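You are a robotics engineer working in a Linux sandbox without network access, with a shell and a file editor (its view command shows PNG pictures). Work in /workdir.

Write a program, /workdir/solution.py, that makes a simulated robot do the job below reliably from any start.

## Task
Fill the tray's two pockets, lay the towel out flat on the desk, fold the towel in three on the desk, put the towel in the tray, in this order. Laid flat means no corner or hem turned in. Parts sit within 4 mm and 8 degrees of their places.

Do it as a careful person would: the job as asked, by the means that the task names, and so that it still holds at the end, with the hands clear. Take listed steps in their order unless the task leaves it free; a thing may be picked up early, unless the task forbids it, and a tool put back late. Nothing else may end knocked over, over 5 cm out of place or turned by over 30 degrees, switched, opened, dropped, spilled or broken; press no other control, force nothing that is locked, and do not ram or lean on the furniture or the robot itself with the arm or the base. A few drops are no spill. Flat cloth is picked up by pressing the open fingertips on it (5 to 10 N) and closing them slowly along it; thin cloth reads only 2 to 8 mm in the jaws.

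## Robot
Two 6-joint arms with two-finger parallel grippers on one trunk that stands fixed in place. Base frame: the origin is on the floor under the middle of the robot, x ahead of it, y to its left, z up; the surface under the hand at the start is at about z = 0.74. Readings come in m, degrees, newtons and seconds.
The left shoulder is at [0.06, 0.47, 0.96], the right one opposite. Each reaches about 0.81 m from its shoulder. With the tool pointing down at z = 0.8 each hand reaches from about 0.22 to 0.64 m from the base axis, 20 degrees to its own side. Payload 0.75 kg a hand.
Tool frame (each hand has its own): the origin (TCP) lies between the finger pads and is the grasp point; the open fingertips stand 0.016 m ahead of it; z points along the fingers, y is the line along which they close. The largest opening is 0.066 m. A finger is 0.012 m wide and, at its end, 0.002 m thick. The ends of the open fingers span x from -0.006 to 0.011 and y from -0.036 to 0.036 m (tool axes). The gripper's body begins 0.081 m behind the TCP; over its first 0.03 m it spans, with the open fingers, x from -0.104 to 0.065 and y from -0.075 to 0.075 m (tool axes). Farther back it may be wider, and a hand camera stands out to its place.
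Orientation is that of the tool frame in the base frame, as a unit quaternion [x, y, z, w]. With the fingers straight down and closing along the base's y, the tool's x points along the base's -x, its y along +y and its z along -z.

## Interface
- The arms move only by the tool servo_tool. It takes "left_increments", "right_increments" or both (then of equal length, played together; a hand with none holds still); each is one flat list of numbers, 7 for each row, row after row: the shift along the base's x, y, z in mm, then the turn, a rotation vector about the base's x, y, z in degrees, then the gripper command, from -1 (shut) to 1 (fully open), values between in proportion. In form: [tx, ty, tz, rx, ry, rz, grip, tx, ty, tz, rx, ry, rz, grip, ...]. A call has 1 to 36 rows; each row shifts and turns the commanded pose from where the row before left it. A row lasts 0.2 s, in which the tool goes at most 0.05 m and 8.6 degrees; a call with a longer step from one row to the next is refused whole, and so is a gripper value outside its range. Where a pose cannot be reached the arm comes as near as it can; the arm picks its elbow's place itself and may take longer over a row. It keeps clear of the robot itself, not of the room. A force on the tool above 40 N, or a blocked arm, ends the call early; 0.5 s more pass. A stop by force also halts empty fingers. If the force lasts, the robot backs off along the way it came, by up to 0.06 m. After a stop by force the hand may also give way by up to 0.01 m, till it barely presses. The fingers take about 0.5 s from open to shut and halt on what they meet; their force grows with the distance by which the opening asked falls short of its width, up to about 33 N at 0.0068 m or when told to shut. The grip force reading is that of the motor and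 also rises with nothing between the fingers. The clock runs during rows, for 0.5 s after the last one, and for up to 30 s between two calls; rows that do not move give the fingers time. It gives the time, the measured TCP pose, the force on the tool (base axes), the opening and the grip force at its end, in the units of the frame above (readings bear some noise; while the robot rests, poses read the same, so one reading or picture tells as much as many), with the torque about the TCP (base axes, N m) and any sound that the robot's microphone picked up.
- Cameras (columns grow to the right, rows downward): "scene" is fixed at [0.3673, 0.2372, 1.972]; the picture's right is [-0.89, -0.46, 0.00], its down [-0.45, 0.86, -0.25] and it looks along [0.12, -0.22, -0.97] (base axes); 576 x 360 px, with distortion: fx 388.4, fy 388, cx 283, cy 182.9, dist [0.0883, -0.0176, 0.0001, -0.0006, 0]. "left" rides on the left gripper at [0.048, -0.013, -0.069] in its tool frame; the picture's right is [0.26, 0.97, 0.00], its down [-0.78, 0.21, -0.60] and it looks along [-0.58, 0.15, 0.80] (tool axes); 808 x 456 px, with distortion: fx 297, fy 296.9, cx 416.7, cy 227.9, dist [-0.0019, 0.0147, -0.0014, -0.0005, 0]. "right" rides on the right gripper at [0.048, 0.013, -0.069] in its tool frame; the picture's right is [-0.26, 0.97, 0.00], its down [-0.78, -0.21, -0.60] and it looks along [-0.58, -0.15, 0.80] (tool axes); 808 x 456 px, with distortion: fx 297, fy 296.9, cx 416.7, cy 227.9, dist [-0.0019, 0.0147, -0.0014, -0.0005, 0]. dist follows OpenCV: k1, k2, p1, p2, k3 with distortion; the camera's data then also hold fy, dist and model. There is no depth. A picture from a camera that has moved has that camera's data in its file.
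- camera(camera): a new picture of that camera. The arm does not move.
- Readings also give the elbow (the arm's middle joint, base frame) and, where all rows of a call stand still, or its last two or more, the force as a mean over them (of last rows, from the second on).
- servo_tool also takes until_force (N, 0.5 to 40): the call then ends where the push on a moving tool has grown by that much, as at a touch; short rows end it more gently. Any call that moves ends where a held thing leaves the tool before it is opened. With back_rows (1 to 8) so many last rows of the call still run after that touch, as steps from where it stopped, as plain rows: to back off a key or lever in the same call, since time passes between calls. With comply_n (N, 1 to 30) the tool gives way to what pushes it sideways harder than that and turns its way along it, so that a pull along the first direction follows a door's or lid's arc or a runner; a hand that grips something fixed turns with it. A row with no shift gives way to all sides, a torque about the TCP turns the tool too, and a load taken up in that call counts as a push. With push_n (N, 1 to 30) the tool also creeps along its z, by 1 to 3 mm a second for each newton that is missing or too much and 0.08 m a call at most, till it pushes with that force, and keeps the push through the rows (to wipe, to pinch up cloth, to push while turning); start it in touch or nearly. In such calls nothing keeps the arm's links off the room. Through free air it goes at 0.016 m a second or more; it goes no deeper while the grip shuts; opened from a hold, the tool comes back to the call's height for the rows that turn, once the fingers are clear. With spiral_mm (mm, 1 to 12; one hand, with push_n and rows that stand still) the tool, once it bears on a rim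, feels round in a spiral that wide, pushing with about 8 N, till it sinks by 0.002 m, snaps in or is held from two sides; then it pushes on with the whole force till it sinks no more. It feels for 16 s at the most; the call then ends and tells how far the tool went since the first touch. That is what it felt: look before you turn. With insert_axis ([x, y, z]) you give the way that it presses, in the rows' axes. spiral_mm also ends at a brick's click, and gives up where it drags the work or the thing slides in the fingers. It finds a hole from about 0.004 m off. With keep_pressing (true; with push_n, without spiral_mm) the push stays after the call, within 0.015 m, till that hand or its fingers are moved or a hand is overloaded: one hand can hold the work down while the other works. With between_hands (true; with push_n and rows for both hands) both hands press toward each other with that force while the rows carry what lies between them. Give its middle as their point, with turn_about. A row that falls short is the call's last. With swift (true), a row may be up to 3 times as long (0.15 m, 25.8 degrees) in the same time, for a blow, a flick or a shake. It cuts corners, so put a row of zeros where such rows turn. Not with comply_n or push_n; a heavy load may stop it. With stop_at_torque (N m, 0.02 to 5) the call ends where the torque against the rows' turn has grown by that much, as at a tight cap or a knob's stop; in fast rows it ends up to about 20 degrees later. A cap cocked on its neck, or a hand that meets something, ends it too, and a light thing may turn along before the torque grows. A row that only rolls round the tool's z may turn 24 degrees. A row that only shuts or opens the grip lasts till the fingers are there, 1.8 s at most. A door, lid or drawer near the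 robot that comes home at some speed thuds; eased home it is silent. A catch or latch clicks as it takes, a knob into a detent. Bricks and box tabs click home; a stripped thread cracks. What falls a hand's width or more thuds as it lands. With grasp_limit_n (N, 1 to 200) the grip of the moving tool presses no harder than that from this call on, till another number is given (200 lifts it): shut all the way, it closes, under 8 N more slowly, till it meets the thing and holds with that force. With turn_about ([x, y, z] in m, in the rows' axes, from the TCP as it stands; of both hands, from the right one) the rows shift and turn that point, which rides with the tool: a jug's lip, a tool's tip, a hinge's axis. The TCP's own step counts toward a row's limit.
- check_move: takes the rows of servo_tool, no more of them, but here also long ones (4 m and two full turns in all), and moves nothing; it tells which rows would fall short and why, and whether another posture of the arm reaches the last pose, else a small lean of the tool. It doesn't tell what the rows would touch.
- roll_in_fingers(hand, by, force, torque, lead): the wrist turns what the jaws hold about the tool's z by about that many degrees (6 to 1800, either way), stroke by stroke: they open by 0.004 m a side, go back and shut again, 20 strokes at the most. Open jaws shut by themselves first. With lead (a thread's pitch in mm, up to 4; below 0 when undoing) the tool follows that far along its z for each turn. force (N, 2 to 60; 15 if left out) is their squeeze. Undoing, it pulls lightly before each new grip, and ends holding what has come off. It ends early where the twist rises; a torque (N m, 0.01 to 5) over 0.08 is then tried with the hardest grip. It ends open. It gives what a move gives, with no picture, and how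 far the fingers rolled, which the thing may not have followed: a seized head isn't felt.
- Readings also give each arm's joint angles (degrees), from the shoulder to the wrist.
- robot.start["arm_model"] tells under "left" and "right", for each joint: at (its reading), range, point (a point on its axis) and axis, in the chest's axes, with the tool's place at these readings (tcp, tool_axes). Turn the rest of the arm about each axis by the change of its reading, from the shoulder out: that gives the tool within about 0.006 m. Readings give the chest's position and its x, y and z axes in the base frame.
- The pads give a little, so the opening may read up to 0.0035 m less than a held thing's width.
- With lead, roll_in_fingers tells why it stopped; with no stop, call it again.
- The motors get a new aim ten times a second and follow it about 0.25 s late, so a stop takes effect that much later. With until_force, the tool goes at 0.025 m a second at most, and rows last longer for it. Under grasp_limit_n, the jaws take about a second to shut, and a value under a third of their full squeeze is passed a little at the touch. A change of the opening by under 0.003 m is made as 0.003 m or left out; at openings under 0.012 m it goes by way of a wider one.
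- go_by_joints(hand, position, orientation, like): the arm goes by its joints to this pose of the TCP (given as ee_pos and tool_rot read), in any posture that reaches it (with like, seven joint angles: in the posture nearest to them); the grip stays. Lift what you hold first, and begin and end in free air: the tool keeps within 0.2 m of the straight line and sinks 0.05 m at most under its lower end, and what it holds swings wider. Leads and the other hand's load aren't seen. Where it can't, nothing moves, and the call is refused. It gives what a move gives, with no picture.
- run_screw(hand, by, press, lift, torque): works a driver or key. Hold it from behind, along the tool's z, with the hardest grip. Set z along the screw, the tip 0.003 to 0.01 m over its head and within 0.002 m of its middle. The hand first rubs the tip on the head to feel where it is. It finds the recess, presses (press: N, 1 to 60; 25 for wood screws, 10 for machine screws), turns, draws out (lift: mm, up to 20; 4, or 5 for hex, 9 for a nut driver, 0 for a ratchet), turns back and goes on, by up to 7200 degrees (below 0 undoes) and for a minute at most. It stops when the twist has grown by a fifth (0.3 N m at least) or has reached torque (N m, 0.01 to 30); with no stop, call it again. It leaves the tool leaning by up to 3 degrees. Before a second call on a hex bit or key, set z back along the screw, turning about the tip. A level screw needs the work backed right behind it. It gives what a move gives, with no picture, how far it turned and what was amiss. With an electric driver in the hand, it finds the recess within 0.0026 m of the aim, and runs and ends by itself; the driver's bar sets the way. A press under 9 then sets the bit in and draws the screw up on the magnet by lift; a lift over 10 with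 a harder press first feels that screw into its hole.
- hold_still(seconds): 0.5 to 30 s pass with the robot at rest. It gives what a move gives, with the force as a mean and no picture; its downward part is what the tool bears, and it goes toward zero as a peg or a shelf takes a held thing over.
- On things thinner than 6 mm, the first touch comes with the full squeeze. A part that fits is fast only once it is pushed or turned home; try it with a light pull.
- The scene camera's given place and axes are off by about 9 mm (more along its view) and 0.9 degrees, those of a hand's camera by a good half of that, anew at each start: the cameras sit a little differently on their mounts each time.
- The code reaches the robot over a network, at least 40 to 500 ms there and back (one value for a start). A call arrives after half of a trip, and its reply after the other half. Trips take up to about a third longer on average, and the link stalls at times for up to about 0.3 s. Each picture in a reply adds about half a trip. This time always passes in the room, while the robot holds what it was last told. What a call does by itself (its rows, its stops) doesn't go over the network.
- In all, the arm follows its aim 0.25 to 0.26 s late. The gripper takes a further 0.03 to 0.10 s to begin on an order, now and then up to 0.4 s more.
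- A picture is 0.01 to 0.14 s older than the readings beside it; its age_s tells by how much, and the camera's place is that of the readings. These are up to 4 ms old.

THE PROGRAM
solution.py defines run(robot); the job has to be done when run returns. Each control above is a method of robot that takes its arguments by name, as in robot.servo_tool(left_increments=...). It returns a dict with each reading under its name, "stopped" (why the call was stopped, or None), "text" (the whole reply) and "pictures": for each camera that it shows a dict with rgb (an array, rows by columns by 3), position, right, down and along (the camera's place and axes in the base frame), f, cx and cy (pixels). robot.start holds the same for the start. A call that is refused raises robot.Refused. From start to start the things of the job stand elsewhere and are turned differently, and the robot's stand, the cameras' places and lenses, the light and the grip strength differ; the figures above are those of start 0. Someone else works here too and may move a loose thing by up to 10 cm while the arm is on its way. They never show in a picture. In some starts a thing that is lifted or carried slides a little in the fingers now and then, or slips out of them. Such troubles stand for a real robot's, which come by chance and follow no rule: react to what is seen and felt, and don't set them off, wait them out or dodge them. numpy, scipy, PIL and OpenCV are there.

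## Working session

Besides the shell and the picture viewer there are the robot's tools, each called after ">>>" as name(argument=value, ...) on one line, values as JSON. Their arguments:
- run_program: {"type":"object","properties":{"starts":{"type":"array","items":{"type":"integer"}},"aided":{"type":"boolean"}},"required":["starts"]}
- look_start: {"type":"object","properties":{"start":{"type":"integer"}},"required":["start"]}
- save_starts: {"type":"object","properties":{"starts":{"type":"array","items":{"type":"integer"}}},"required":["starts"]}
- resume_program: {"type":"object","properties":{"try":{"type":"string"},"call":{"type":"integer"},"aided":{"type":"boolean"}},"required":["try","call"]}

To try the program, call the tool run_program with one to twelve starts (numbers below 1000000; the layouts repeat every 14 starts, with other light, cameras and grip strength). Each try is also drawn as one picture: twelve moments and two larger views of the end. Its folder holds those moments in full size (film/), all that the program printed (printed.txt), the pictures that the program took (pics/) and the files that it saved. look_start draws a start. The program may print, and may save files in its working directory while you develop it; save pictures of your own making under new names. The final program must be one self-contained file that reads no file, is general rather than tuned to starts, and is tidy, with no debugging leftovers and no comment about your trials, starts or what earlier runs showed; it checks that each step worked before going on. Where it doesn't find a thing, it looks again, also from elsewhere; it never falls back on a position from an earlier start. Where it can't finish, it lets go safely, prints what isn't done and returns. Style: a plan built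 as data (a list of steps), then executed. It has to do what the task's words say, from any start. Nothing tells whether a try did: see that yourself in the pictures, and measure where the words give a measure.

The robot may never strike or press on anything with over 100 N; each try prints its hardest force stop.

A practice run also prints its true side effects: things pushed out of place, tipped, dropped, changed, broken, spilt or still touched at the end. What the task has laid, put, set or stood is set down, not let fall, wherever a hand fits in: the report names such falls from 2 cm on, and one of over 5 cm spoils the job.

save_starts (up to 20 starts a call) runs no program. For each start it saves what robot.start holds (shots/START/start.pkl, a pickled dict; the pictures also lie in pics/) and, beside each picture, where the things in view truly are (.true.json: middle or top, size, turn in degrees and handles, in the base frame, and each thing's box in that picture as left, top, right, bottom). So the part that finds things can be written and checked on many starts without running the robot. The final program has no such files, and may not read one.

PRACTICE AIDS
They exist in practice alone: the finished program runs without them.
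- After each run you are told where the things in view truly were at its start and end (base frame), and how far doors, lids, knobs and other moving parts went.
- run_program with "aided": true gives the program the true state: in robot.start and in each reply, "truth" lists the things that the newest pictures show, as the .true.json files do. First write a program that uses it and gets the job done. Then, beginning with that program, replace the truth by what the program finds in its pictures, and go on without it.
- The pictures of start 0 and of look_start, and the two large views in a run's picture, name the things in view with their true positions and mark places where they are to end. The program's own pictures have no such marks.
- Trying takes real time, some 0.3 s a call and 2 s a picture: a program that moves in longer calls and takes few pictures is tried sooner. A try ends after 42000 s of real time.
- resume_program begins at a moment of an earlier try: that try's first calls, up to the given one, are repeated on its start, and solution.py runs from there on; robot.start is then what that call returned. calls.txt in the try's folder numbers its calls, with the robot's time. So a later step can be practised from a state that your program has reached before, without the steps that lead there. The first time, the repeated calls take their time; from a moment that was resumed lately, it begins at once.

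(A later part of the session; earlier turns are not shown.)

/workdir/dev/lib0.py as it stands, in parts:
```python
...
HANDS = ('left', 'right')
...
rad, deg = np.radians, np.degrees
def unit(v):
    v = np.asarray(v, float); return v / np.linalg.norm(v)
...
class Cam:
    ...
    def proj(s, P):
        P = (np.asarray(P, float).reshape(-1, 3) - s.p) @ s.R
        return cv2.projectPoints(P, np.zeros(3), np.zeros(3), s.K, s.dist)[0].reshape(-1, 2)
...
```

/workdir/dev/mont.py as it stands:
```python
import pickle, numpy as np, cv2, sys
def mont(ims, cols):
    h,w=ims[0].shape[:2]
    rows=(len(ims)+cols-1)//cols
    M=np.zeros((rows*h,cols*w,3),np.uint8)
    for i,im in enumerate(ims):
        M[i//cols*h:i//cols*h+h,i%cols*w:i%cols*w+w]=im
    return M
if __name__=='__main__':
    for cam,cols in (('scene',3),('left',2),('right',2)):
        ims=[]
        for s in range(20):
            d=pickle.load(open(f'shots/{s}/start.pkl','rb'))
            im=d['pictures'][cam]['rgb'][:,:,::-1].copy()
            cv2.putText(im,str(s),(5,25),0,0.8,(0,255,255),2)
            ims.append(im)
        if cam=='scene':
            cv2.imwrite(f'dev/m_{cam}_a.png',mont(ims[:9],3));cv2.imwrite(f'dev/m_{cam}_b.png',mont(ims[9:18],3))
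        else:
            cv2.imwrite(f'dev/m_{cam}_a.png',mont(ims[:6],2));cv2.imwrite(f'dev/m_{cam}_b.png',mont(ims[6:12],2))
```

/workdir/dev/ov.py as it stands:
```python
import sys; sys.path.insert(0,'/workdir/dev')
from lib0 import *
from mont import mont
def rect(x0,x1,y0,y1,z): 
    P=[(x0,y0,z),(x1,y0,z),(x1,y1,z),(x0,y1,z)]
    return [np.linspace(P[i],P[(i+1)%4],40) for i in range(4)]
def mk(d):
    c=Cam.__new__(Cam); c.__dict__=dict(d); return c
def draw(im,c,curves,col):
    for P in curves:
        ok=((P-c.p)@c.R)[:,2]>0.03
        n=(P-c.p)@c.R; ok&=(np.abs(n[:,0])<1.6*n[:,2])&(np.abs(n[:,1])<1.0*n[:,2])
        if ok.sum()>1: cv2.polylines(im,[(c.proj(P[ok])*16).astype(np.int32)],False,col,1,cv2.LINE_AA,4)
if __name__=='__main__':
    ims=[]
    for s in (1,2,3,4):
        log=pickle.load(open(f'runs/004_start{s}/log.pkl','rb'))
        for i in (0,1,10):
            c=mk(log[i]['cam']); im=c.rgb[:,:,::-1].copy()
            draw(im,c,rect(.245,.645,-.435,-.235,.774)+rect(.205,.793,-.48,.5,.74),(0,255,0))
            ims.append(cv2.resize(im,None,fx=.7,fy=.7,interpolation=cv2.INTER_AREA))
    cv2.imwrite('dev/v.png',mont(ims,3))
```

View /workdir/dev/v.png

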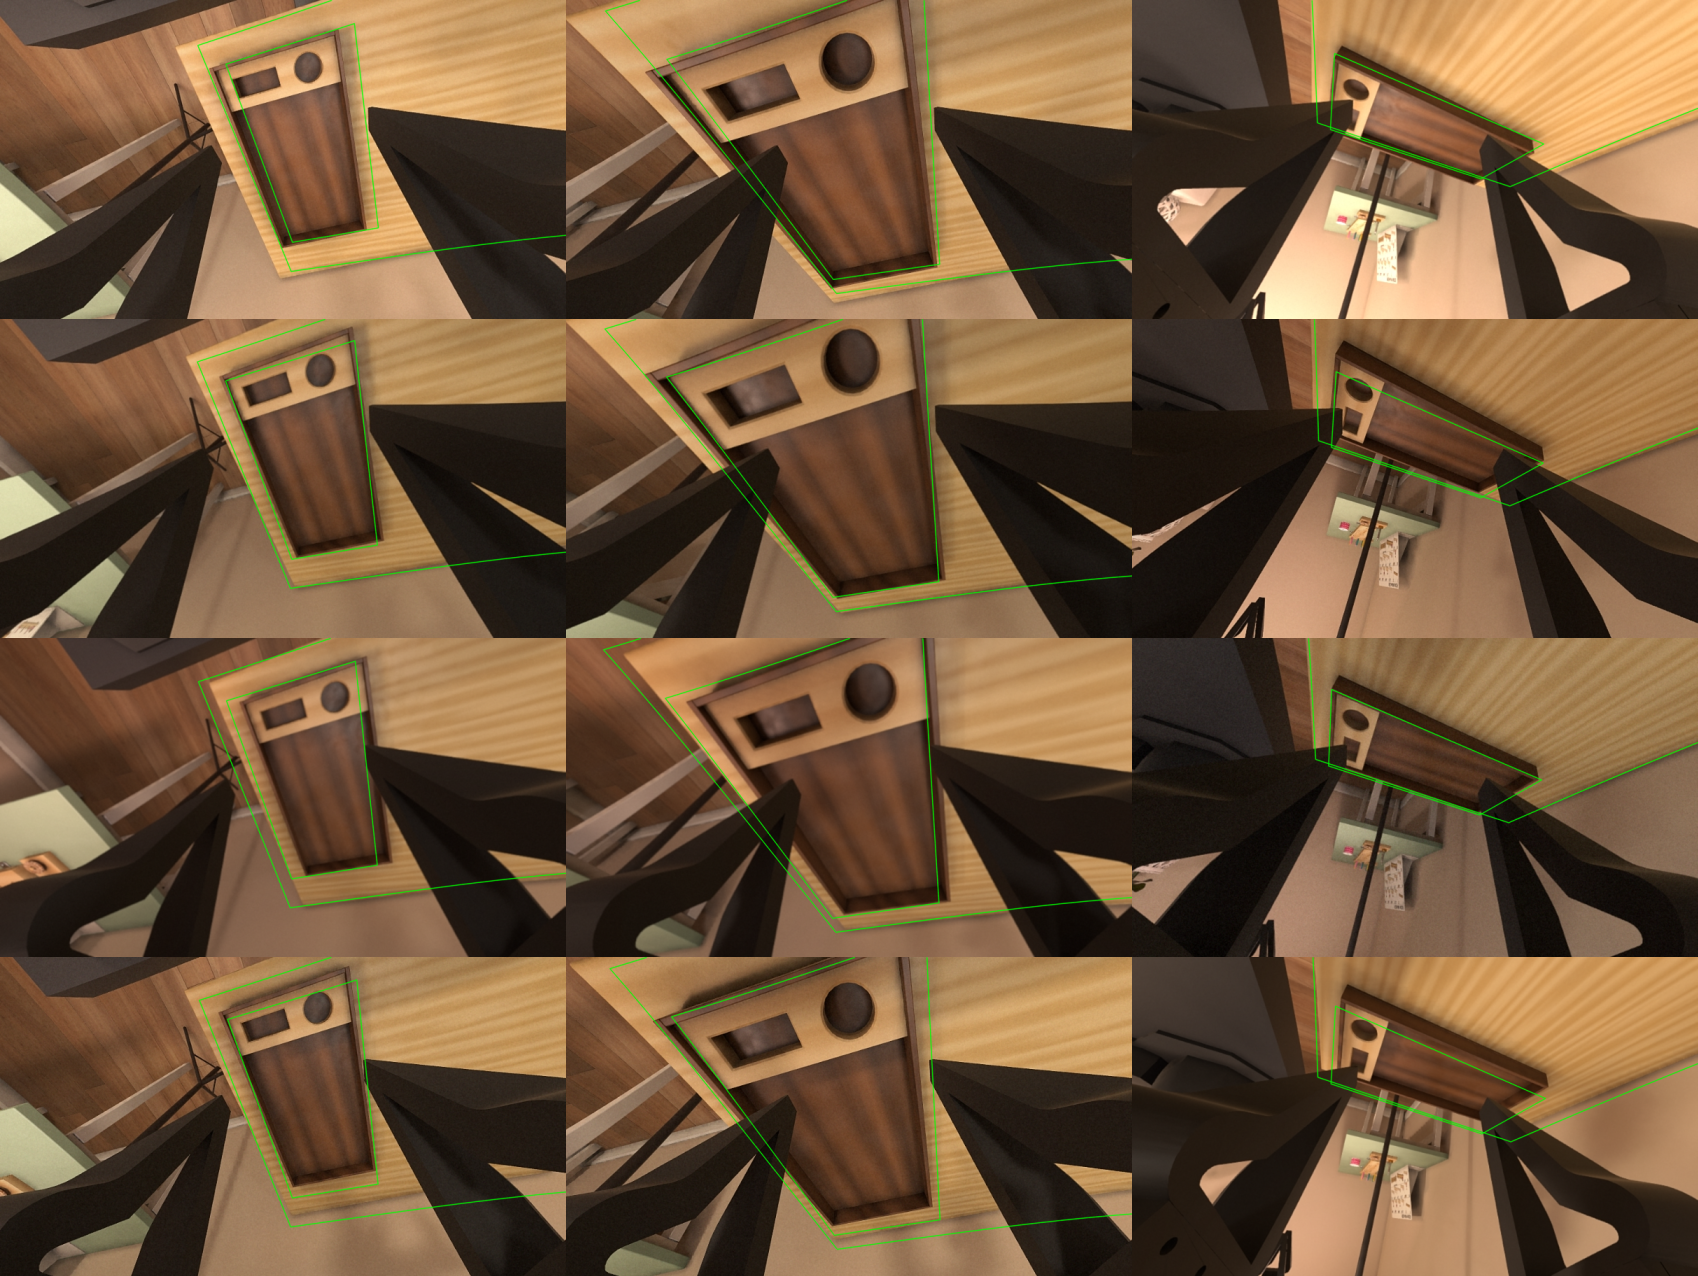

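```bash
cd /workdir; python3 -c "
import cv2,numpy as np
a=cv2.imread('runs/004_start1/pics/005_right.png')[0:230,100:540]
b=cv2.imread('runs/004_start1/pics/011_right.png')[0:350,240:520]
a=cv2.resize(a,None,fx=3,fy=3,interpolation=cv2.INTER_CUBIC);b=cv2.resize(b,(552,690),interpolation=cv2.INTER_CUBIC)
cv2.imwrite('dev/v.png',(255*(np.hstack([a,b])/255.)**0.7).astype(np.uint8))"
```

```text
(no output)
```

View /workdir/dev/v.png

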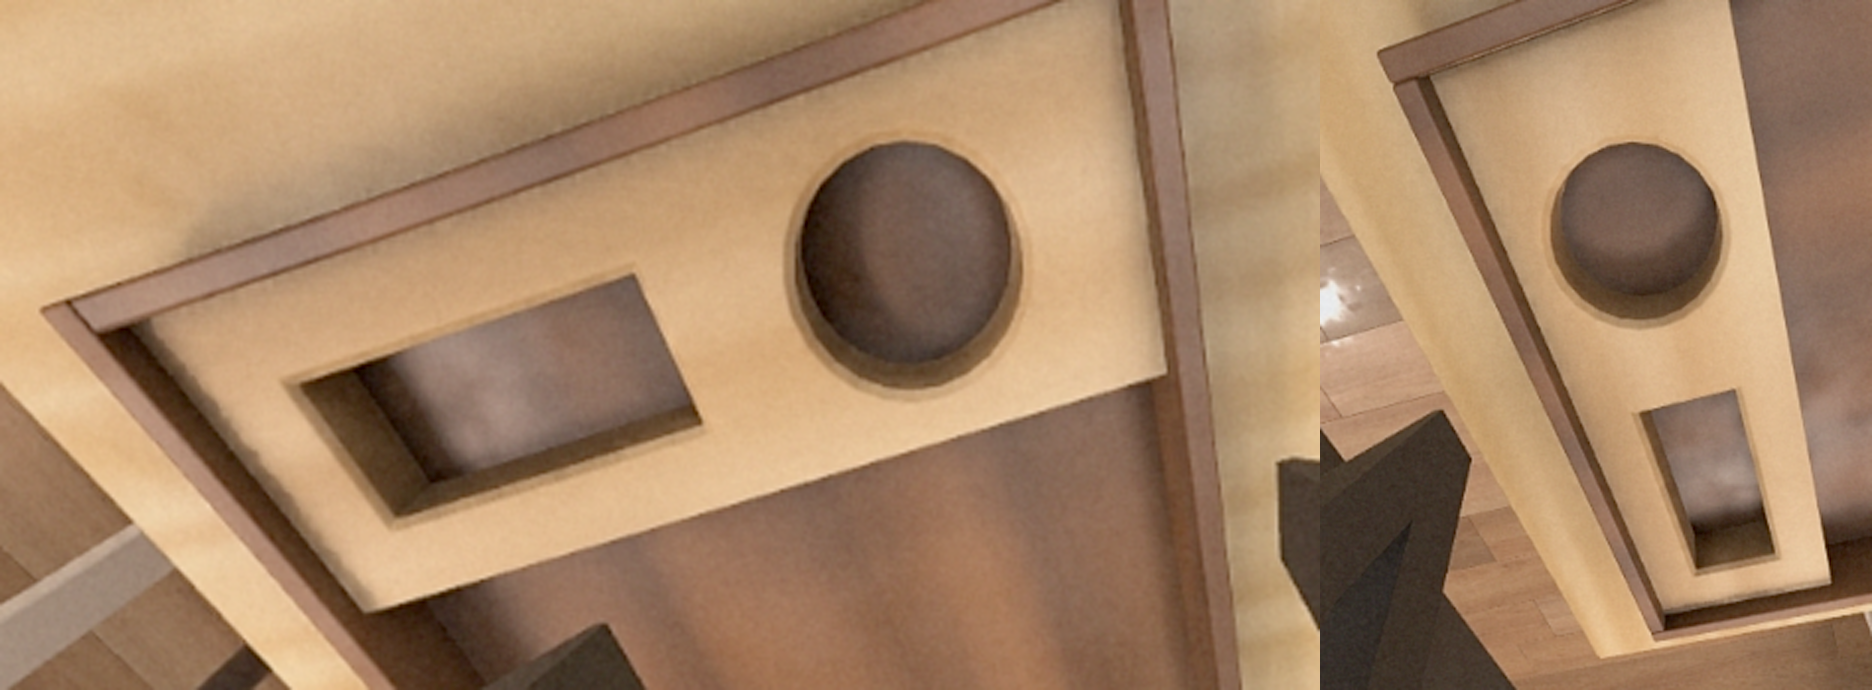

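```bash
cd /workdir; cat > dev/fit.py <<'E'
import sys; sys.path.insert(0,'/workdir/dev')
from lib0 import *
from ov import mk
from mont import mont
from scipy.optimize import least_squares
from scipy.ndimage import map_coordinates, gaussian_filter
G0=dict(zb=0.765,xb=0.317,rx=0.284,ry=-0.288,rr=0.0235,sx=0.284,sy=-0.372,sa=0.0165,sb=0.0375,zp=0.763)
def seg(a,b,out,n):
    a,b=np.array(a,float),np.array(b,float); t=np.linspace(0.04,0.96,n)[:,None]
    return a+(b-a)*t, np.tile(unit(b-a),(n,1)), np.tile(np.array(out,float),(n,1))
def model(G,cp):
    # returns points, tangents, direction toward the light side, tag
    S=[];x0,x1,y0,y1=.245,.645,-.435,-.235
    def add(s,tag): S.append(s+(np.full(len(s[0]),tag),))
    add(seg((x0,y0,.74 if cp[0]<x0 else .774),(x0,y1,.74 if cp[0]<x0 else .774),(-1,0,0),25),0)
    add(seg((x1,y0,.74 if cp[0]>x1 else .774),(x1,y1,.74 if cp[0]>x1 else .774),(1,0,0),25),0)
    add(seg((x0,y0,.74 if cp[1]<y0 else .774),(x1,y0,.74 if cp[1]<y0 else .774),(0,-1,0),40),0)
    add(seg((x0,y1,.74 if cp[1]>y1 else .774),(x1,y1,.74 if cp[1]>y1 else .774),(0,1,0),40),0)
    add(seg((.205,-.48,.74),(.205,.5,.74),(1,0,0),60),1);add(seg((.793,-.48,.74),(.793,.5,.74),(-1,0,0),60),1)
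    add(seg((.205,-.48,.74),(.793,-.48,.74),(0,1,0),40),1);add(seg((.205,.5,.74),(.793,.5,.74),(0,-1,0),40),1)
    if cp[0]<G['xb']+.02 and cp[1]<-.1: add(seg((G['xb'],y0+.02,G['zb']),(G['xb'],y1-.02,G['zb']),(-1,0,0),25),2)
    if cp[1]<-.2 and cp[0]<.4:
        a=np.linspace(0,2*np.pi,30,endpoint=False);u=np.c_[np.cos(a),np.sin(a),0*a]
        add((np.array([G['rx'],G['ry'],G['zp']])+G['rr']*u,np.c_[-np.sin(a),np.cos(a),0*a],u),3)
        a0,a1,b0,b1,z=G['sx']-G['sa'],G['sx']+G['sa'],G['sy']-G['sb'],G['sy']+G['sb'],G['zp']
        add(seg((a0,b0,z),(a0,b1,z),(-1,0,0),12),4);add(seg((a1,b0,z),(a1,b1,z),(1,0,0),12),4)
        add(seg((a0,b0,z),(a1,b0,z),(0,-1,0),8),4);add(seg((a0,b1,z),(a1,b1,z),(0,1,0),8),4)
    return [np.concatenate([s[i] for s in S]) for i in range(4)]
def moved(c,x):
    d=mk(c.__dict__); d.R=c.R@Rot.from_rotvec(x[:3]).as_matrix(); d.p=c.p+c.R@x[3:6]; return d
def finger_mask(rgbs):
    m=np.max([cv2.GaussianBlur(r,(0,0),2).max(2) for r in rgbs],0)
    m=np.sort([cv2.GaussianBlur(r,(0,0),2).max(2) for r in rgbs],0)[-2]<105
    m[:130]=0
    return cv2.dilate(cv2.morphologyEx(m.astype(np.uint8),cv2.MORPH_OPEN,np.ones((3,3))),np.ones((13,13)))>0
def feat(rgb):
    f=rgb.astype(np.float32); return gaussian_filter(f[...,0]+f[...,1]-1.5*f[...,2],0.8)
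def match(c,F,fm,M,rng):
    P,T,O,tag=M; n=(P-c.p)@c.R
    ok=(n[:,2]>.03)&(np.abs(n[:,0])<1.5*n[:,2])&(np.abs(n[:,1])<.85*n[:,2])
    # desk edges hidden by the tray
    d=c.p-P; q=P+d*(0.034/d[:,2:3]); 
    hid=np.zeros(len(P),bool)
    for f in (.3,.6,1.1):
        q=P+d*(f*0.034/d[:,2:3]); hid|=(tag==1)&(q[:,0]>.24)&(q[:,0]<.65)&(q[:,1]>-.44)&(q[:,1]<-.23)
    ok&=~hid
    idx=np.nonzero(ok)[0]; uv=c.proj(P[idx]); t=c.proj(P[idx]+1e-4*T[idx])-uv; t/=np.linalg.norm(t,axis=1)[:,None]
    nr=np.c_[-t[:,1],t[:,0]]; nr*=np.sign(((c.proj(P[idx]+1e-4*O[idx])-uv)*nr).sum(1))[:,None]
    s=np.arange(-rng,rng+.01,.5); X=uv[:,None]+s[None,:,None]*nr[:,None]
    g=0
    for k in (-2,0,2):
        Y=X+k*t[:,None]; v=map_coordinates(F,[Y[...,1],Y[...,0]],order=1,mode='nearest'); g=g+np.gradient(v,axis=1)
    bad=map_coordinates(fm.astype(np.uint8),[X[...,1],X[...,0]],order=0,cval=1)>0
    g[bad]=0; j=g.argmax(1); gm=g.max(1); k=(gm>8)&(j>0)&(j<len(s)-1)&(~bad[:,len(s)//2])
    j=np.clip(j,1,len(s)-2); r=np.arange(len(j)); a,b,cc=g[r,j-1],g[r,j],g[r,j+1]
    off=s[j]+.5*np.clip(.5*(a-cc)/(a-2*b+cc-1e-9),-.5,.5)
    return idx[k],(uv+off[:,None]*nr)[k],nr[k]
def fit(c0,fm,G,x=None):
    F=feat(c0.rgb); best=None
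    inits=[np.zeros(6)] if x is None else [x]
    if x is None: inits+=[np.array([a,b,0,0,0,0]) for a in (-.05,0,.05) for b in (-.05,0,.05) if a or b]
    for x0 in inits:
        xx=x0.copy()
        for rng in ((25,16,10,6,4,3) if x is None else (4,3)):
            c=moved(c0,xx); M=model(G,c.p); idx,uv,nr=match(c,F,fm,M,rng)
            def res(x): return np.r_[((moved(c0,x).proj(M[0][idx])-uv)*nr).sum(1),x[:3]/.1,x[3:]/.02]
            o=least_squares(res,xx,loss='cauchy',f_scale=max(.5,rng/6),max_nfev=15); xx=o.x
        sc=(np.abs(res(xx)[:-6])<1).sum()
        if best is None or sc>best[0]: best=(sc,xx,idx,uv,nr,np.sqrt(np.diag(np.linalg.inv(o.jac.T@o.jac)))*.5,c.p)
    return best
if __name__=='__main__':
    out={}
    for s in (1,2,3,4):
        log=pickle.load(open(f'runs/004_start{s}/log.pkl','rb'))
        fm={h:finger_mask([l['cam']['rgb'] for l in log if l['h']==h]) for h in HANDS}
        for i,l in enumerate(log):
            out[s,i]=fit(mk(l['cam']),fm[l['h']],G0)
    pickle.dump(out,open('dev/fit1.pkl','wb'))
    keys=[(s,i) for s in (1,2,3,4) for i in (0,1,2,3)]
    cams={s:pickle.load(open(f'runs/004_start{s}/log.pkl','rb')) for s in (1,2,3,4)}
    fms={s:finger_mask([l['cam']['rgb'] for l in cams[s] if l['h']=='right']) for s in cams}
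    G=dict(G0);names=list(G)
    for it in range(4):
        def res(v):
            Gv=dict(zip(names,v[:len(names)]));r=[]
            for k,key in enumerate(keys):
                sc,xx,idx,uv,nr,_,cp=out[key]; c0=mk(cams[key[0]][key[1]]['cam'])
                r.append(((moved(c0,v[len(names)+6*k:][:6]).proj(model(dict(Gv,xb=Gv['xb']),cp)[0][idx])-uv)*nr).sum(1))
            return np.concatenate(r)
        o=least_squares(res,np.r_[[G[n] for n in names],np.concatenate([out[k][1] for k in keys])],loss='cauchy',f_scale=1,max_nfev=12)
        G=dict(zip(names,o.x)); print({k:round(v,4) for k,v in G.items()},np.median(np.abs(o.fun)),len(o.fun))
        for k,key in enumerate(keys): out[key]=fit(mk(cams[key[0]][key[1]]['cam']),fms[key[0]],G,o.x[len(names)+6*k:][:6])
    pickle.dump((out,G),open('dev/fit2.pkl','wb'))
    for (s,i),b in out.items():
        l=cams[s][i];c0=mk(l['cam']);c=moved(c0,b[1]);Rt=Rot.from_quat(l['r'][l['h']+'_tool_rot']).as_matrix()
        print(s,i,l['h'][0],b[0],len(b[2]),'rot(tool)',np.round(deg(Rt.T@Rot.from_matrix(c.R@c0.R.T).as_rotvec()),1),'dp(tool)',np.round(1000*Rt.T@(c.p-c0.p),1),'sd %.2f %.1f'%(deg(b[5][:3].max()),1000*b[5][3:].max()),np.round(l['r'][l['h']+'_joint angles'])[[0,1,3,4,5,6]])
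E
time python3 dev/fit.py
```

```text
{'zb': np.float64(0.7665), 'xb': np.float64(0.3171), 'rx': np.float64(0.284), 'ry': np.float64(-0.2876), 'rr': np.float64(0.0223), 'sx': np.float64(0.284), 'sy': np.float64(-0.373), 'sa': np.float64(0.0152), 'sb': np.float64(0.0365), 'zp': np.float64(0.7647)} 0.23545551127898512 2857
{'zb': np.float64(0.7665), 'xb': np.float64(0.3172), 'rx': np.float64(0.2841), 'ry': np.float64(-0.2872), 'rr': np.float64(0.022), 'sx': np.float64(0.2841), 'sy': np.float64(-0.3731), 'sa': np.float64(0.0152), 'sb': np.float64(0.0361), 'zp': np.float64(0.7651)} 0.22422999067804916 3172
{'zb': np.float64(0.7666), 'xb': np.float64(0.3171), 'rx': np.float64(0.2841), 'ry': np.float64(-0.2872), 'rr': np.float64(0.0219), 'sx': np.float64(0.2841), 'sy': np.float64(-0.3729), 'sa': np.float64(0.0152), 'sb': np.float64(0.0359), 'zp': np.float64(0.7653)} 0.22873929587558928 3183
{'zb': np.float64(0.7666), 'xb': np.float64(0.3171), 'rx': np.float64(0.2841), 'ry': np.float64(-0.2872), 'rr': np.float64(0.0219), 'sx': np.float64(0.2841), 'sy': np.float64(-0.3729), 'sa': np.float64(0.0152), 'sb': np.float64(0.0359), 'zp': np.float64(0.7653)} 0.22541913027398125 3180
1 0 r 254 278 rot(tool) [-6.  -0.2 -1.3] dp(tool) [ -0.1 -15.    8. ] sd 0.17 1.3 [ 26. -10. 103.   5.  96.  27.]
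1 1 r 230 250 rot(tool) [-2.8  0.2  0.9] dp(tool) [0.2 2.3 5.6] sd 0.07 0.3 [ 36.  -2. 128.   1.  54.  36.]
1 2 r 162 179 rot(tool) [ 0.7 -2.2  1.4] dp(tool) [-3.9  3.   9.3] sd 0.07 0.3 [ 22.  -4. 137.   2.  49. -69.]
1 3 r 138 141 rot(tool) [-3.6  2.7  1.1] dp(tool) [ -1.3 -10.6   4.6] sd 0.14 0.4 [ 38.   2. 130.  -2.  48. 128.]
1 4 r 157 157 rot(tool) [ 0.2 -3.4 -0.3] dp(tool) [-2.  -3.  14.2] sd 0.04 0.5 [ 20.  11.  87.   1.  85. -70.]
1 5 r 85 105 rot(tool) [ 2.7 -0.3  0.2] dp(tool) [0.3 3.9 2.3] sd 0.07 0.5 [  16.   33.   63.   -1.   87. -144.]
1 6 r 81 90 rot(tool) [-3.4  1.   0.2] dp(tool) [-8.3 -2.  -0.9] sd 0.17 1.0 [18. 17. 82. -5. 63. 18.]
1 7 r 79 82 rot(tool) [ 0.6  0.9 -0.2] dp(tool) [ 7.7  0.3 16. ] sd 0.20 1.8 [ 46.  24.  77.  -1.  79. 116.]
1 8 r 52 52 rot(tool) [-0.   2.7 -0.3] dp(tool) [-4.2 -1.2  5.8] sd 0.71 6.7 [ 44.  48.  46.  11.  78. 122.]
1 9 l 104 112 rot(tool) [ 1.9  0.6 -1.5] dp(tool) [ 9.1 19.1 -7.2] sd 0.13 1.4 [ 51.  15.  83.   4.  74. -20.]
1 10 l 78 93 rot(tool) [-1.1 -0.6 -2.9] dp(tool) [ 13.8 -14.1  10.8] sd 0.19 1.7 [ 60.  40.  45.   9.  73. -21.]
1 11 l 80 80 rot(tool) [ 1.6  0.6 -2.1] dp(tool) [ 8.2 10.6 -8.7] sd 0.21 1.6 [ 43.  45.  56.  17.  54. -34.]
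1 12 l 98 112 rot(tool) [ 2.5  0.  -2.1] dp(tool) [14.6 12.6  2.7] sd 0.21 2.2 [ 33.  53.  16.  24.  93. -46.]
2 0 r 240 264 rot(tool) [-3.1 -0.8  2.1] dp(tool) [ -9.8 -14.4  10.6] sd 0.18 1.4 [ 26. -10. 103.   5.  96.  27.]
2 1 r 225 245 rot(tool) [-0.4 -0.6  2.3] dp(tool) [-9.4  3.   9.5] sd 0.07 0.3 [ 36.  -3. 128.   1.  54.  36.]
2 2 r 160 172 rot(tool) [0.9 0.7 2.4] dp(tool) [-14.2   3.    8.3] sd 0.07 0.3 [ 21.  -4. 137.   2.  49. -70.]
2 3 r 135 141 rot(tool) [-4.7  0.7  2.3] dp(tool) [ -9.2 -10.1   7.5] sd 0.12 0.4 [ 38.   2. 131.  -2.  48. 129.]
2 4 r 130 143 rot(tool) [0.3 0.3 2.7] dp(tool) [-13.   -0.8   9. ] sd 0.07 0.6 [ 19.  11.  87.   1.  84. -71.]
2 5 r 97 100 rot(tool) [0.2 1.3 2.7] dp(tool) [-14.2   1.5   8.7] sd 0.06 0.4 [  16.   33.   63.   -1.   87. -143.]
2 6 r 74 74 rot(tool) [-1.6 -3.   1.5] dp(tool) [ -4.7 -15.5  37.6] sd 0.22 1.6 [17. 17. 82. -5. 63. 19.]
2 7 r 72 80 rot(tool) [-3.1  5.9  2.4] dp(tool) [-16.3 -23.  -40.2] sd 0.37 2.7 [ 46.  24.  77.  -1.  80. 115.]
2 8 r 59 61 rot(tool) [-0.8 -0.2  2.6] dp(tool) [-8.1  2.2 13.6] sd 0.30 2.7 [ 44.  48.  46.  11.  79. 122.]
2 9 l 109 118 rot(tool) [ 1.6 -2.  -1.8] dp(tool) [-3.6 13.7  5.8] sd 0.12 1.3 [ 50.  15.  83.   4.  73. -20.]
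2 10 l 83 101 rot(tool) [-1.3 -3.5 -2.9] dp(tool) [  0.3 -15.8  20.5] sd 0.18 1.5 [ 59.  40.  46.  10.  73. -22.]
2 11 l 70 74 rot(tool) [ 0.4 -1.8 -2.7] dp(tool) [-4.9  6.1  4. ] sd 0.21 1.7 [ 43.  45.  56.  17.  53. -34.]
2 12 l 122 129 rot(tool) [-1.  -3.2 -1.5] dp(tool) [-8.2  5.9  1.5] sd 0.14 1.6 [ 33.  52.  16.  24.  93. -46.]
3 0 r 204 237 rot(tool) [2.3 0.5 2.8] dp(tool) [-0.7  0.8 -4. ] sd 0.07 0.5 [ 26. -10. 103.   5.  96.  27.]
3 1 r 200 224 rot(tool) [2.  0.1 1.8] dp(tool) [ 0.5 -1.  -2.3] sd 0.08 0.4 [ 36.  -2. 128.   1.  54.  36.]
3 2 r 132 139 rot(tool) [3.  1.3 1.7] dp(tool) [10.6  9.1 -3.1] sd 0.12 0.4 [ 22.  -3. 137.   1.  48. -69.]
3 3 r 129 136 rot(tool) [-3.1 -2.1  1.9] dp(tool) [ 1.8 -6.6 -2.3] sd 0.15 0.5 [ 37.   2. 131.  -2.  48. 128.]
3 4 r 132 151 rot(tool) [-1.5  1.6  2.7] dp(tool) [ 3.8 -5.4 -4.9] sd 0.06 0.5 [ 20.  11.  87.   1.  84. -70.]
3 5 r 88 98 rot(tool) [-2.2 -0.5  2.9] dp(tool) [ 4.  -0.1 -3.1] sd 0.08 0.5 [  16.   32.   64.   -0.   87. -144.]
3 6 r 76 83 rot(tool) [1.  1.3 1.7] dp(tool) [-2.8 -2.7 -0.3] sd 0.15 0.8 [17. 17. 82. -5. 63. 18.]
3 7 r 73 75 rot(tool) [ 1.1 -2.3  2.6] dp(tool) [-17.3  67.2  -8.5] sd 0.32 3.9 [ 46.  24.  77.  -1.  79. 115.]
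3 8 r 56 56 rot(tool) [ 1.1 -2.3  2.9] dp(tool) [-1.1 10.7  1.9] sd 0.19 1.9 [ 44.  48.  46.  11.  78. 122.]
3 9 l 102 103 rot(tool) [ 1.5 -0.8  0. ] dp(tool) [ 6.7 16.3 -3.3] sd 0.16 1.9 [ 51.  15.  84.   4.  73. -19.]
3 10 l 76 102 rot(tool) [-1.4 -2.2 -0.9] dp(tool) [ 12.1 -12.1   9.5] sd 0.15 1.3 [ 59.  40.  46.   9.  72. -22.]
3 11 l 59 59 rot(tool) [-0.6 -0.8 -1. ] dp(tool) [ 8.8 -5.5 -7.6] sd 0.51 5.8 [ 43.  44.  58.  17.  52. -34.]
3 12 l 100 112 rot(tool) [ 0.8 -2.   0.3] dp(tool) [12.7 11.8  2.2] sd 0.21 2.3 [ 32.  52.  16.  24.  93. -46.]
4 0 r 228 253 rot(tool) [-3.3 -3.5  1.4] dp(tool) [  5.  -11.5   4. ] sd 0.19 1.5 [ 26. -10. 103.   5.  96.  26.]
4 1 r 215 234 rot(tool) [-1.6 -3.1  0.9] dp(tool) [6.1 6.9 0.9] sd 0.04 0.2 [ 36.  -3. 128.   1.  54.  35.]
4 2 r 144 145 rot(tool) [ 3.5 -0.6  0.9] dp(tool) [-4.2  5.2 -0.2] sd 0.06 0.2 [ 22.  -4. 137.   2.  48. -69.]
4 3 r 140 143 rot(tool) [-7.   2.   0.8] dp(tool) [  6.7 -16.6  -4.9] sd 0.14 0.4 [ 37.   1. 131.  -1.  48. 128.]
4 4 r 133 138 rot(tool) [ 3.3 -0.2  1.5] dp(tool) [-4.   3.3  0.1] sd 0.08 0.7 [ 19.  11.  87.   1.  84. -71.]
4 5 r 104 104 rot(tool) [1.4 3.8 1.7] dp(tool) [-8.1 -0.7 -3.8] sd 0.07 0.4 [  16.   32.   64.   -1.   86. -144.]
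4 6 r 83 88 rot(tool) [-1.5 -3.   0.7] dp(tool) [ 1.2  0.5 -2.4] sd 0.17 1.0 [17. 17. 82. -5. 63. 18.]
4 7 r 70 78 rot(tool) [-2.2  1.   2.2] dp(tool) [ 9.3 11.1 -7.3] sd 0.25 2.1 [ 45.  24.  78.  -1.  79. 115.]
4 8 r 53 53 rot(tool) [-3.1  1.6  1.9] dp(tool) [ 4.8  1.9 -1.9] sd 0.20 1.8 [ 43.  48.  47.  11.  78. 121.]
4 9 l 112 114 rot(tool) [ 0.4 -2.9  1.2] dp(tool) [ 11.3   2.5 -10.6] sd 0.26 3.2 [ 50.  14.  84.   4.  73. -20.]
4 10 l 117 118 rot(tool) [ 0.3 -3.4  1.1] dp(tool) [ 9.3  2.1 -9.3] sd 0.14 1.3 [ 60.  41.  44.   9.  73. -21.]
4 11 l 93 98 rot(tool) [-0.6 -2.9  1. ] dp(tool) [ 8.2  1.7 -6.2] sd 0.21 1.7 [ 43.  45.  56.  17.  53. -34.]
4 12 l 124 134 rot(tool) [-4.2 -5.8  3.2] dp(tool) [ -1.1   4.8 -22.9] sd 0.21 2.2 [ 33.  54.  15.  24.  94. -46.]
real	1m13.597s
user	1m16.961s
sys	0m0.395s
```

```bash
cd /workdir; cat > dev/fitv.py <<'E'
import sys; sys.path.insert(0,'/workdir/dev')
from fit import *
out,G=pickle.load(open('dev/fit2.pkl','rb'))
ims=[]
for s,i in ((1,0),(1,3),(1,9),(1,10)):
    l=pickle.load(open(f'runs/004_start{s}/log.pkl','rb'))[i]
    b=out[s,i];c=moved(mk(l['cam']),b[1]);im=c.rgb[:,:,::-1].copy()
    P=model(G,c.p)[0]; n=(P-c.p)@c.R; ok=(n[:,2]>.03)&(np.abs(n[:,0])<1.5*n[:,2])&(np.abs(n[:,1])<.85*n[:,2])
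    for u in c.proj(P[ok]): cv2.circle(im,tuple(np.round(u).astype(int)),1,(0,255,0),-1)
    for u in b[3]: im[int(round(u[1])),int(round(u[0]))]=(0,0,255)
    ims.append(im)
cv2.imwrite('dev/v.png',mont(ims,2))
E
python3 dev/fitv.py
```

```text
(no output)
```

View /workdir/dev/v.png

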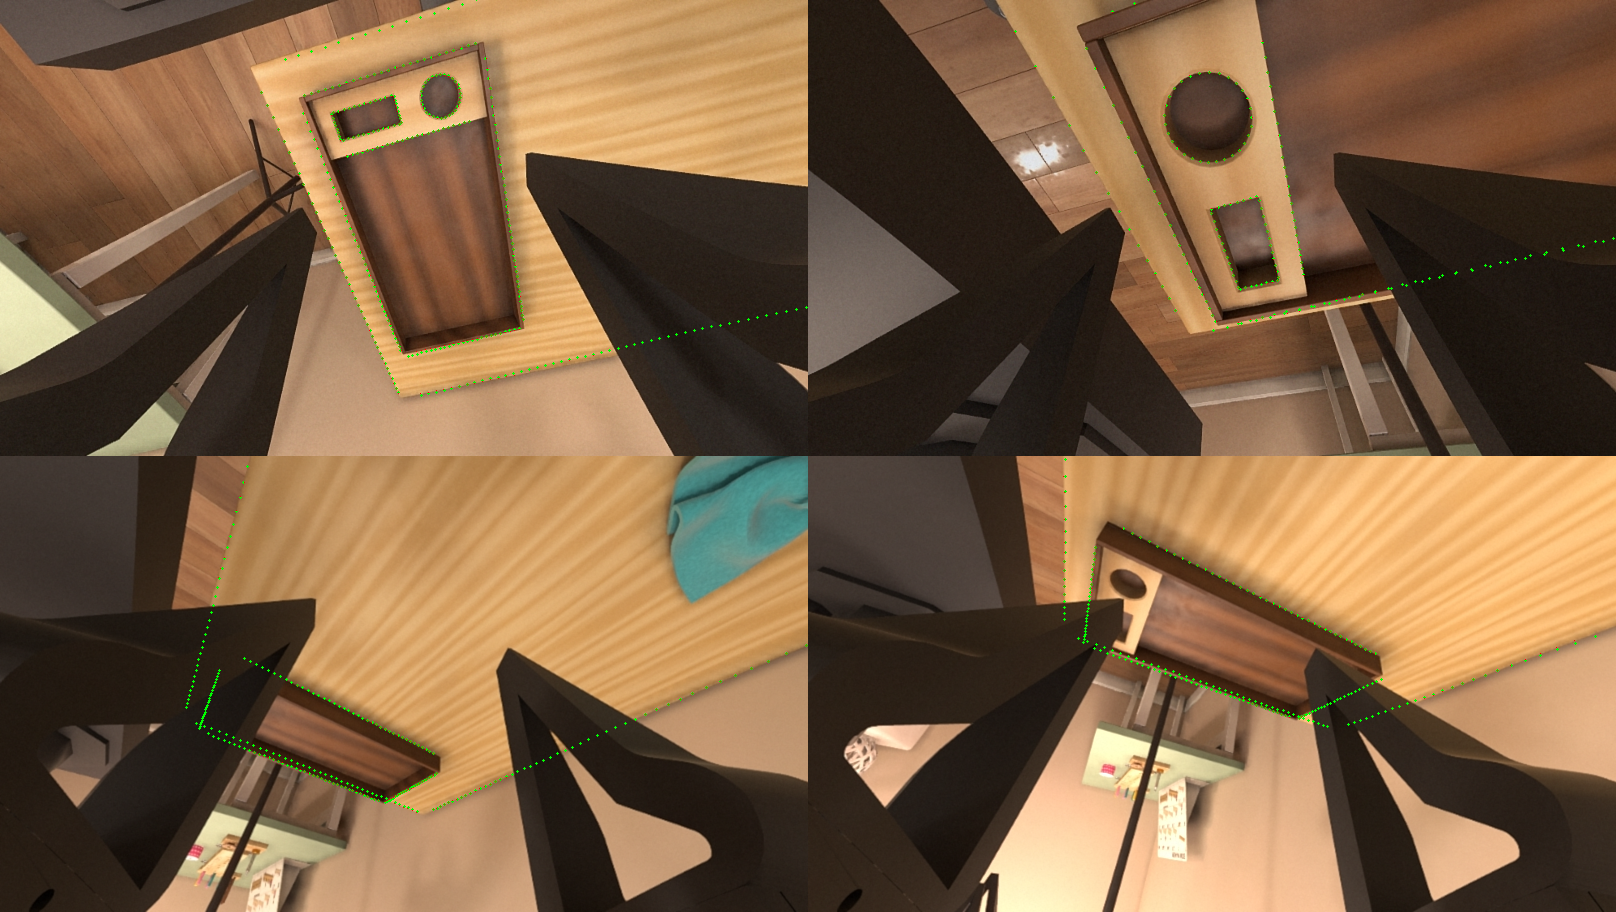

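```bash
cd /workdir; python3 - <<'E'
s=open('dev/fit.py').read()
s=s.replace("zp=0.763)","zp=0.765,dx0=.199,dx1=.799,dy0=-.49,dy1=.51)").replace("zb=0.765","zb=0.767").replace("rr=0.0235","rr=0.022").replace("sa=0.0165,sb=0.0375","sa=0.0152,sb=0.036")
s=s.replace("""    add(seg((.205,-.48,.74),(.205,.5,.74),(1,0,0),60),1);add(seg((.793,-.48,.74),(.793,.5,.74),(-1,0,0),60),1)
    add(seg((.205,-.48,.74),(.793,-.48,.74),(0,1,0),40),1);add(seg((.205,.5,.74),(.793,.5,.74),(0,-1,0),40),1)
""","""    a0,a1,b0,b1=G['dx0'],G['dx1'],G['dy0'],G['dy1']
    add(seg((a0,b0,.74),(a0,b1,.74),(1,0,0),60),1);add(seg((a1,b0,.74),(a1,b1,.74),(-1,0,0),60),1)
    add(seg((a0,b0,.74),(a1,b0,.74),(0,1,0),40),1);add(seg((a0,.51,.74),(a1,.51,.74),(0,-1,0),40),1)
""").replace("max_nfev=15","max_nfev=25,x_scale='jac'").replace("max_nfev=12","max_nfev=15,x_scale='jac'").replace("print({k:round(v,4)","if it==3: print({k:round(float(v),4)").replace("G=dict(zip(names,o.x)); if","G=dict(zip(names,o.x))\n        if").replace("for i in (0,1,2,3)]","for i in (0,1,2,3,4,6)]")
open('dev/fit.py','w').write(s)
E
time python3 dev/fit.py
```

```text
{'zb': 0.7662, 'xb': 0.3171, 'rx': 0.284, 'ry': -0.2871, 'rr': 0.022, 'sx': 0.2841, 'sy': -0.3731, 'sa': 0.0152, 'sb': 0.0361, 'zp': 0.7647, 'dx0': 0.2009, 'dx1': 0.7969, 'dy0': -0.4843, 'dy1': 0.639} 0.09476976299310587 4298
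1 0 r 295 296 rot(tool) [-3.4 -0.3 -0.9] dp(tool) [1.1 1.4 7.8] sd 0.07 0.5 [ 26. -10. 103.   5.  96.  27.]
1 1 r 255 256 rot(tool) [-2.7  0.1  0.9] dp(tool) [0.7 2.9 6.2] sd 0.03 0.2 [ 36.  -2. 128.   1.  54.  36.]
1 2 r 184 184 rot(tool) [ 0.6 -2.7  1.3] dp(tool) [-2.1  2.5 10.5] sd 0.06 0.2 [ 22.  -4. 137.   2.  49. -69.]
1 3 r 143 143 rot(tool) [0.2 2.5 1. ] dp(tool) [-0.9 -0.3  6.3] sd 0.10 0.3 [ 38.   2. 130.  -2.  48. 128.]
1 4 r 164 166 rot(tool) [ 0.5 -3.5 -0.3] dp(tool) [-0.1  2.  11.2] sd 0.03 0.3 [ 20.  11.  87.   1.  85. -70.]
1 5 r 101 114 rot(tool) [ 3.3 -0.5  0.2] dp(tool) [0.9 7.  3. ] sd 0.09 0.6 [  16.   33.   63.   -1.   87. -144.]
1 6 r 89 90 rot(tool) [-2.8 -0.   0.5] dp(tool) [-2.4  1.6 -1.3] sd 0.11 0.6 [18. 17. 82. -5. 63. 18.]
1 7 r 80 87 rot(tool) [ 0.4  1.8 -0.2] dp(tool) [ 6.3 -1.   8.9] sd 0.21 1.9 [ 46.  24.  77.  -1.  79. 116.]
1 8 r 52 52 rot(tool) [ 0.1  2.8 -0.1] dp(tool) [-1.  -1.5  3.1] sd 0.71 6.9 [ 44.  48.  46.  11.  78. 122.]
1 9 l 112 112 rot(tool) [ 1.   0.6 -1.8] dp(tool) [ 13.    8.  -10.5] sd 0.14 1.7 [ 51.  15.  83.   4.  74. -20.]
1 10 l 97 100 rot(tool) [ 1.3  0.9 -2.1] dp(tool) [  9.2   9.8 -11.4] sd 0.14 1.5 [ 60.  40.  45.   9.  73. -21.]
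1 11 l 83 83 rot(tool) [ 0.6  0.6 -2.2] dp(tool) [  8.7   1.4 -11.6] sd 0.17 1.4 [ 43.  45.  56.  17.  54. -34.]
1 12 l 115 121 rot(tool) [ 1.1  0.9 -2.4] dp(tool) [10.2 -2.  -8.1] sd 0.12 1.4 [ 33.  53.  16.  24.  93. -46.]
2 0 r 279 279 rot(tool) [-0.3 -1.   2.5] dp(tool) [-8.8  3.2 10.7] sd 0.07 0.5 [ 26. -10. 103.   5.  96.  27.]
2 1 r 253 254 rot(tool) [-0.3 -0.8  2.3] dp(tool) [-8.9  3.4 10. ] sd 0.03 0.2 [ 36.  -3. 128.   1.  54.  36.]
2 2 r 179 179 rot(tool) [0.8 0.1 2.3] dp(tool) [-12.    2.6   9.6] sd 0.05 0.2 [ 21.  -4. 137.   2.  49. -70.]
2 3 r 144 144 rot(tool) [-1.   0.4  2.2] dp(tool) [-8.6 -0.2  9.2] sd 0.09 0.3 [ 38.   2. 131.  -2.  48. 129.]
2 4 r 126 136 rot(tool) [0.7 0.3 2.7] dp(tool) [-11.2   5.4   5.2] sd 0.05 0.4 [ 19.  11.  87.   1.  84. -71.]
2 5 r 110 115 rot(tool) [0.3 1.8 2.9] dp(tool) [-17.7   6.4   2. ] sd 0.09 0.6 [  16.   33.   63.   -1.   87. -143.]
2 6 r 77 79 rot(tool) [-0.2 -0.2  2.2] dp(tool) [-11.2   6.3   0. ] sd 0.12 0.7 [17. 17. 82. -5. 63. 19.]
2 7 r 75 89 rot(tool) [-0.3 -1.1  2.5] dp(tool) [-0.8  2.9 13.4] sd 0.20 1.8 [ 46.  24.  77.  -1.  80. 115.]
2 8 r 58 60 rot(tool) [-1.   0.2  2.4] dp(tool) [-6.7 -0.3 10. ] sd 0.27 2.5 [ 44.  48.  46.  11.  79. 122.]
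2 9 l 117 117 rot(tool) [ 0.8 -2.  -2.1] dp(tool) [0.2 3.6 1.8] sd 0.14 1.6 [ 50.  15.  83.   4.  73. -20.]
2 10 l 101 108 rot(tool) [ 1.1 -2.1 -2.3] dp(tool) [-4.8  7.4 -0.8] sd 0.15 1.5 [ 59.  40.  46.  10.  73. -22.]
2 11 l 72 75 rot(tool) [-0.4 -1.9 -2.7] dp(tool) [-3.7 -1.1  0.8] sd 0.17 1.6 [ 43.  45.  56.  17.  53. -34.]
2 12 l 129 137 rot(tool) [-1.9 -3.  -1.2] dp(tool) [-9.3 -2.2 -4.3] sd 0.16 1.9 [ 33.  52.  16.  24.  93. -46.]
3 0 r 257 257 rot(tool) [2.3 0.1 2.9] dp(tool) [ 1.5  0.9 -2.8] sd 0.06 0.5 [ 26. -10. 103.   5.  96.  27.]
3 1 r 232 232 rot(tool) [2.1 0.  1.8] dp(tool) [ 0.9 -0.4 -1.8] sd 0.03 0.2 [ 36.  -2. 128.   1.  54.  36.]
3 2 r 168 168 rot(tool) [-0.9  1.3  1.7] dp(tool) [ 4.6 -2.1 -4.4] sd 0.08 0.3 [ 22.  -3. 137.   1.  48. -69.]
3 3 r 136 136 rot(tool) [ 0.6 -2.4  1.8] dp(tool) [ 2.7  4.  -0.1] sd 0.12 0.4 [ 37.   2. 131.  -2.  48. 128.]
3 4 r 152 155 rot(tool) [-0.7  1.4  2.6] dp(tool) [ 4.4 -0.2 -4.3] sd 0.04 0.4 [ 20.  11.  87.   1.  84. -70.]
3 5 r 96 118 rot(tool) [-1.8  0.1  3.2] dp(tool) [ -0.3   6.8 -11. ] sd 0.09 0.6 [  16.   32.   64.   -0.   87. -144.]
3 6 r 84 84 rot(tool) [1.8 0.3 2.1] dp(tool) [ 3.   1.6 -1.1] sd 0.11 0.6 [17. 17. 82. -5. 63. 18.]
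3 7 r 81 85 rot(tool) [ 1.2 -1.8  2.7] dp(tool) [  1.4  14.5 -12. ] sd 0.19 1.7 [ 46.  24.  77.  -1.  79. 115.]
3 8 r 55 55 rot(tool) [ 0.5 -3.1  2.1] dp(tool) [ 6.8 -2.   3.2] sd 0.19 1.9 [ 44.  48.  46.  11.  78. 122.]
3 9 l 103 105 rot(tool) [ 0.7 -0.9 -0.1] dp(tool) [13.3  6.6 -6.3] sd 0.16 1.9 [ 51.  15.  84.   4.  73. -19.]
3 10 l 94 102 rot(tool) [ 0.8 -1.  -0.3] dp(tool) [ 8.   8.4 -8.1] sd 0.13 1.5 [ 59.  40.  46.   9.  72. -22.]
3 11 l 58 58 rot(tool) [-0.  -1.1 -0.7] dp(tool) [ 9.3  4.2 -7.6] sd 0.56 6.3 [ 43.  44.  58.  17.  52. -34.]
3 12 l 121 122 rot(tool) [-0.4 -1.2  0.1] dp(tool) [ 8.3 -0.6 -8.3] sd 0.15 1.7 [ 32.  52.  16.  24.  93. -46.]
4 0 r 263 265 rot(tool) [-0.7 -3.7  1.7] dp(tool) [5.9 5.9 4.4] sd 0.06 0.5 [ 26. -10. 103.   5.  96.  26.]
4 1 r 239 244 rot(tool) [-1.6 -3.3  0.9] dp(tool) [6.7 7.  1.2] sd 0.03 0.1 [ 36.  -3. 128.   1.  54.  35.]
4 2 r 154 154 rot(tool) [ 3.6 -0.8  0.9] dp(tool) [-3.3  5.4  0.5] sd 0.06 0.2 [ 22.  -4. 137.   2.  48. -69.]
4 3 r 145 145 rot(tool) [-3.2  2.   0.8] dp(tool) [ 6.9 -5.5 -4. ] sd 0.10 0.4 [ 37.   1. 131.  -1.  48. 128.]
4 4 r 136 140 rot(tool) [ 3.9 -0.4  1.5] dp(tool) [-3.2  7.5  0.6] sd 0.05 0.4 [ 19.  11.  87.   1.  84. -71.]
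4 5 r 102 104 rot(tool) [1.5 3.4 1.4] dp(tool) [-5.3 -1.  -2.7] sd 0.05 0.3 [  16.   32.   64.   -1.   86. -144.]
4 6 r 87 88 rot(tool) [-0.5 -3.1  1.1] dp(tool) [  4.    9.9 -12.2] sd 0.12 0.7 [17. 17. 82. -5. 63. 18.]
4 7 r 68 85 rot(tool) [-2.5  1.4  2. ] dp(tool) [  8.6  10.  -10.8] sd 0.26 2.2 [ 45.  24.  78.  -1.  79. 115.]
4 8 r 54 54 rot(tool) [-3.7  0.7  0.8] dp(tool) [ 13.2 -12.    0.1] sd 0.16 1.7 [ 43.  48.  47.  11.  78. 121.]
4 9 l 116 122 rot(tool) [-0.5 -3.   1.1] dp(tool) [11.7 -5.2 -9. ] sd 0.16 1.9 [ 50.  14.  84.   4.  73. -20.]
4 10 l 123 135 rot(tool) [ 0.1 -3.1  1. ] dp(tool) [  7.9   1.1 -12.9] sd 0.11 1.1 [ 60.  41.  44.   9.  73. -21.]
4 11 l 98 99 rot(tool) [-1.7 -2.7  0.8] dp(tool) [  8.9  -8.5 -10.3] sd 0.20 1.7 [ 43.  45.  56.  17.  53. -34.]
4 12 l 129 150 rot(tool) [-4.8 -5.5  3.3] dp(tool) [ -1.7   0.8 -28.9] sd 0.13 1.7 [ 33.  54.  15.  24.  94. -46.]
real	2m21.030s
user	2m30.020s
sys	0m0.519s
```

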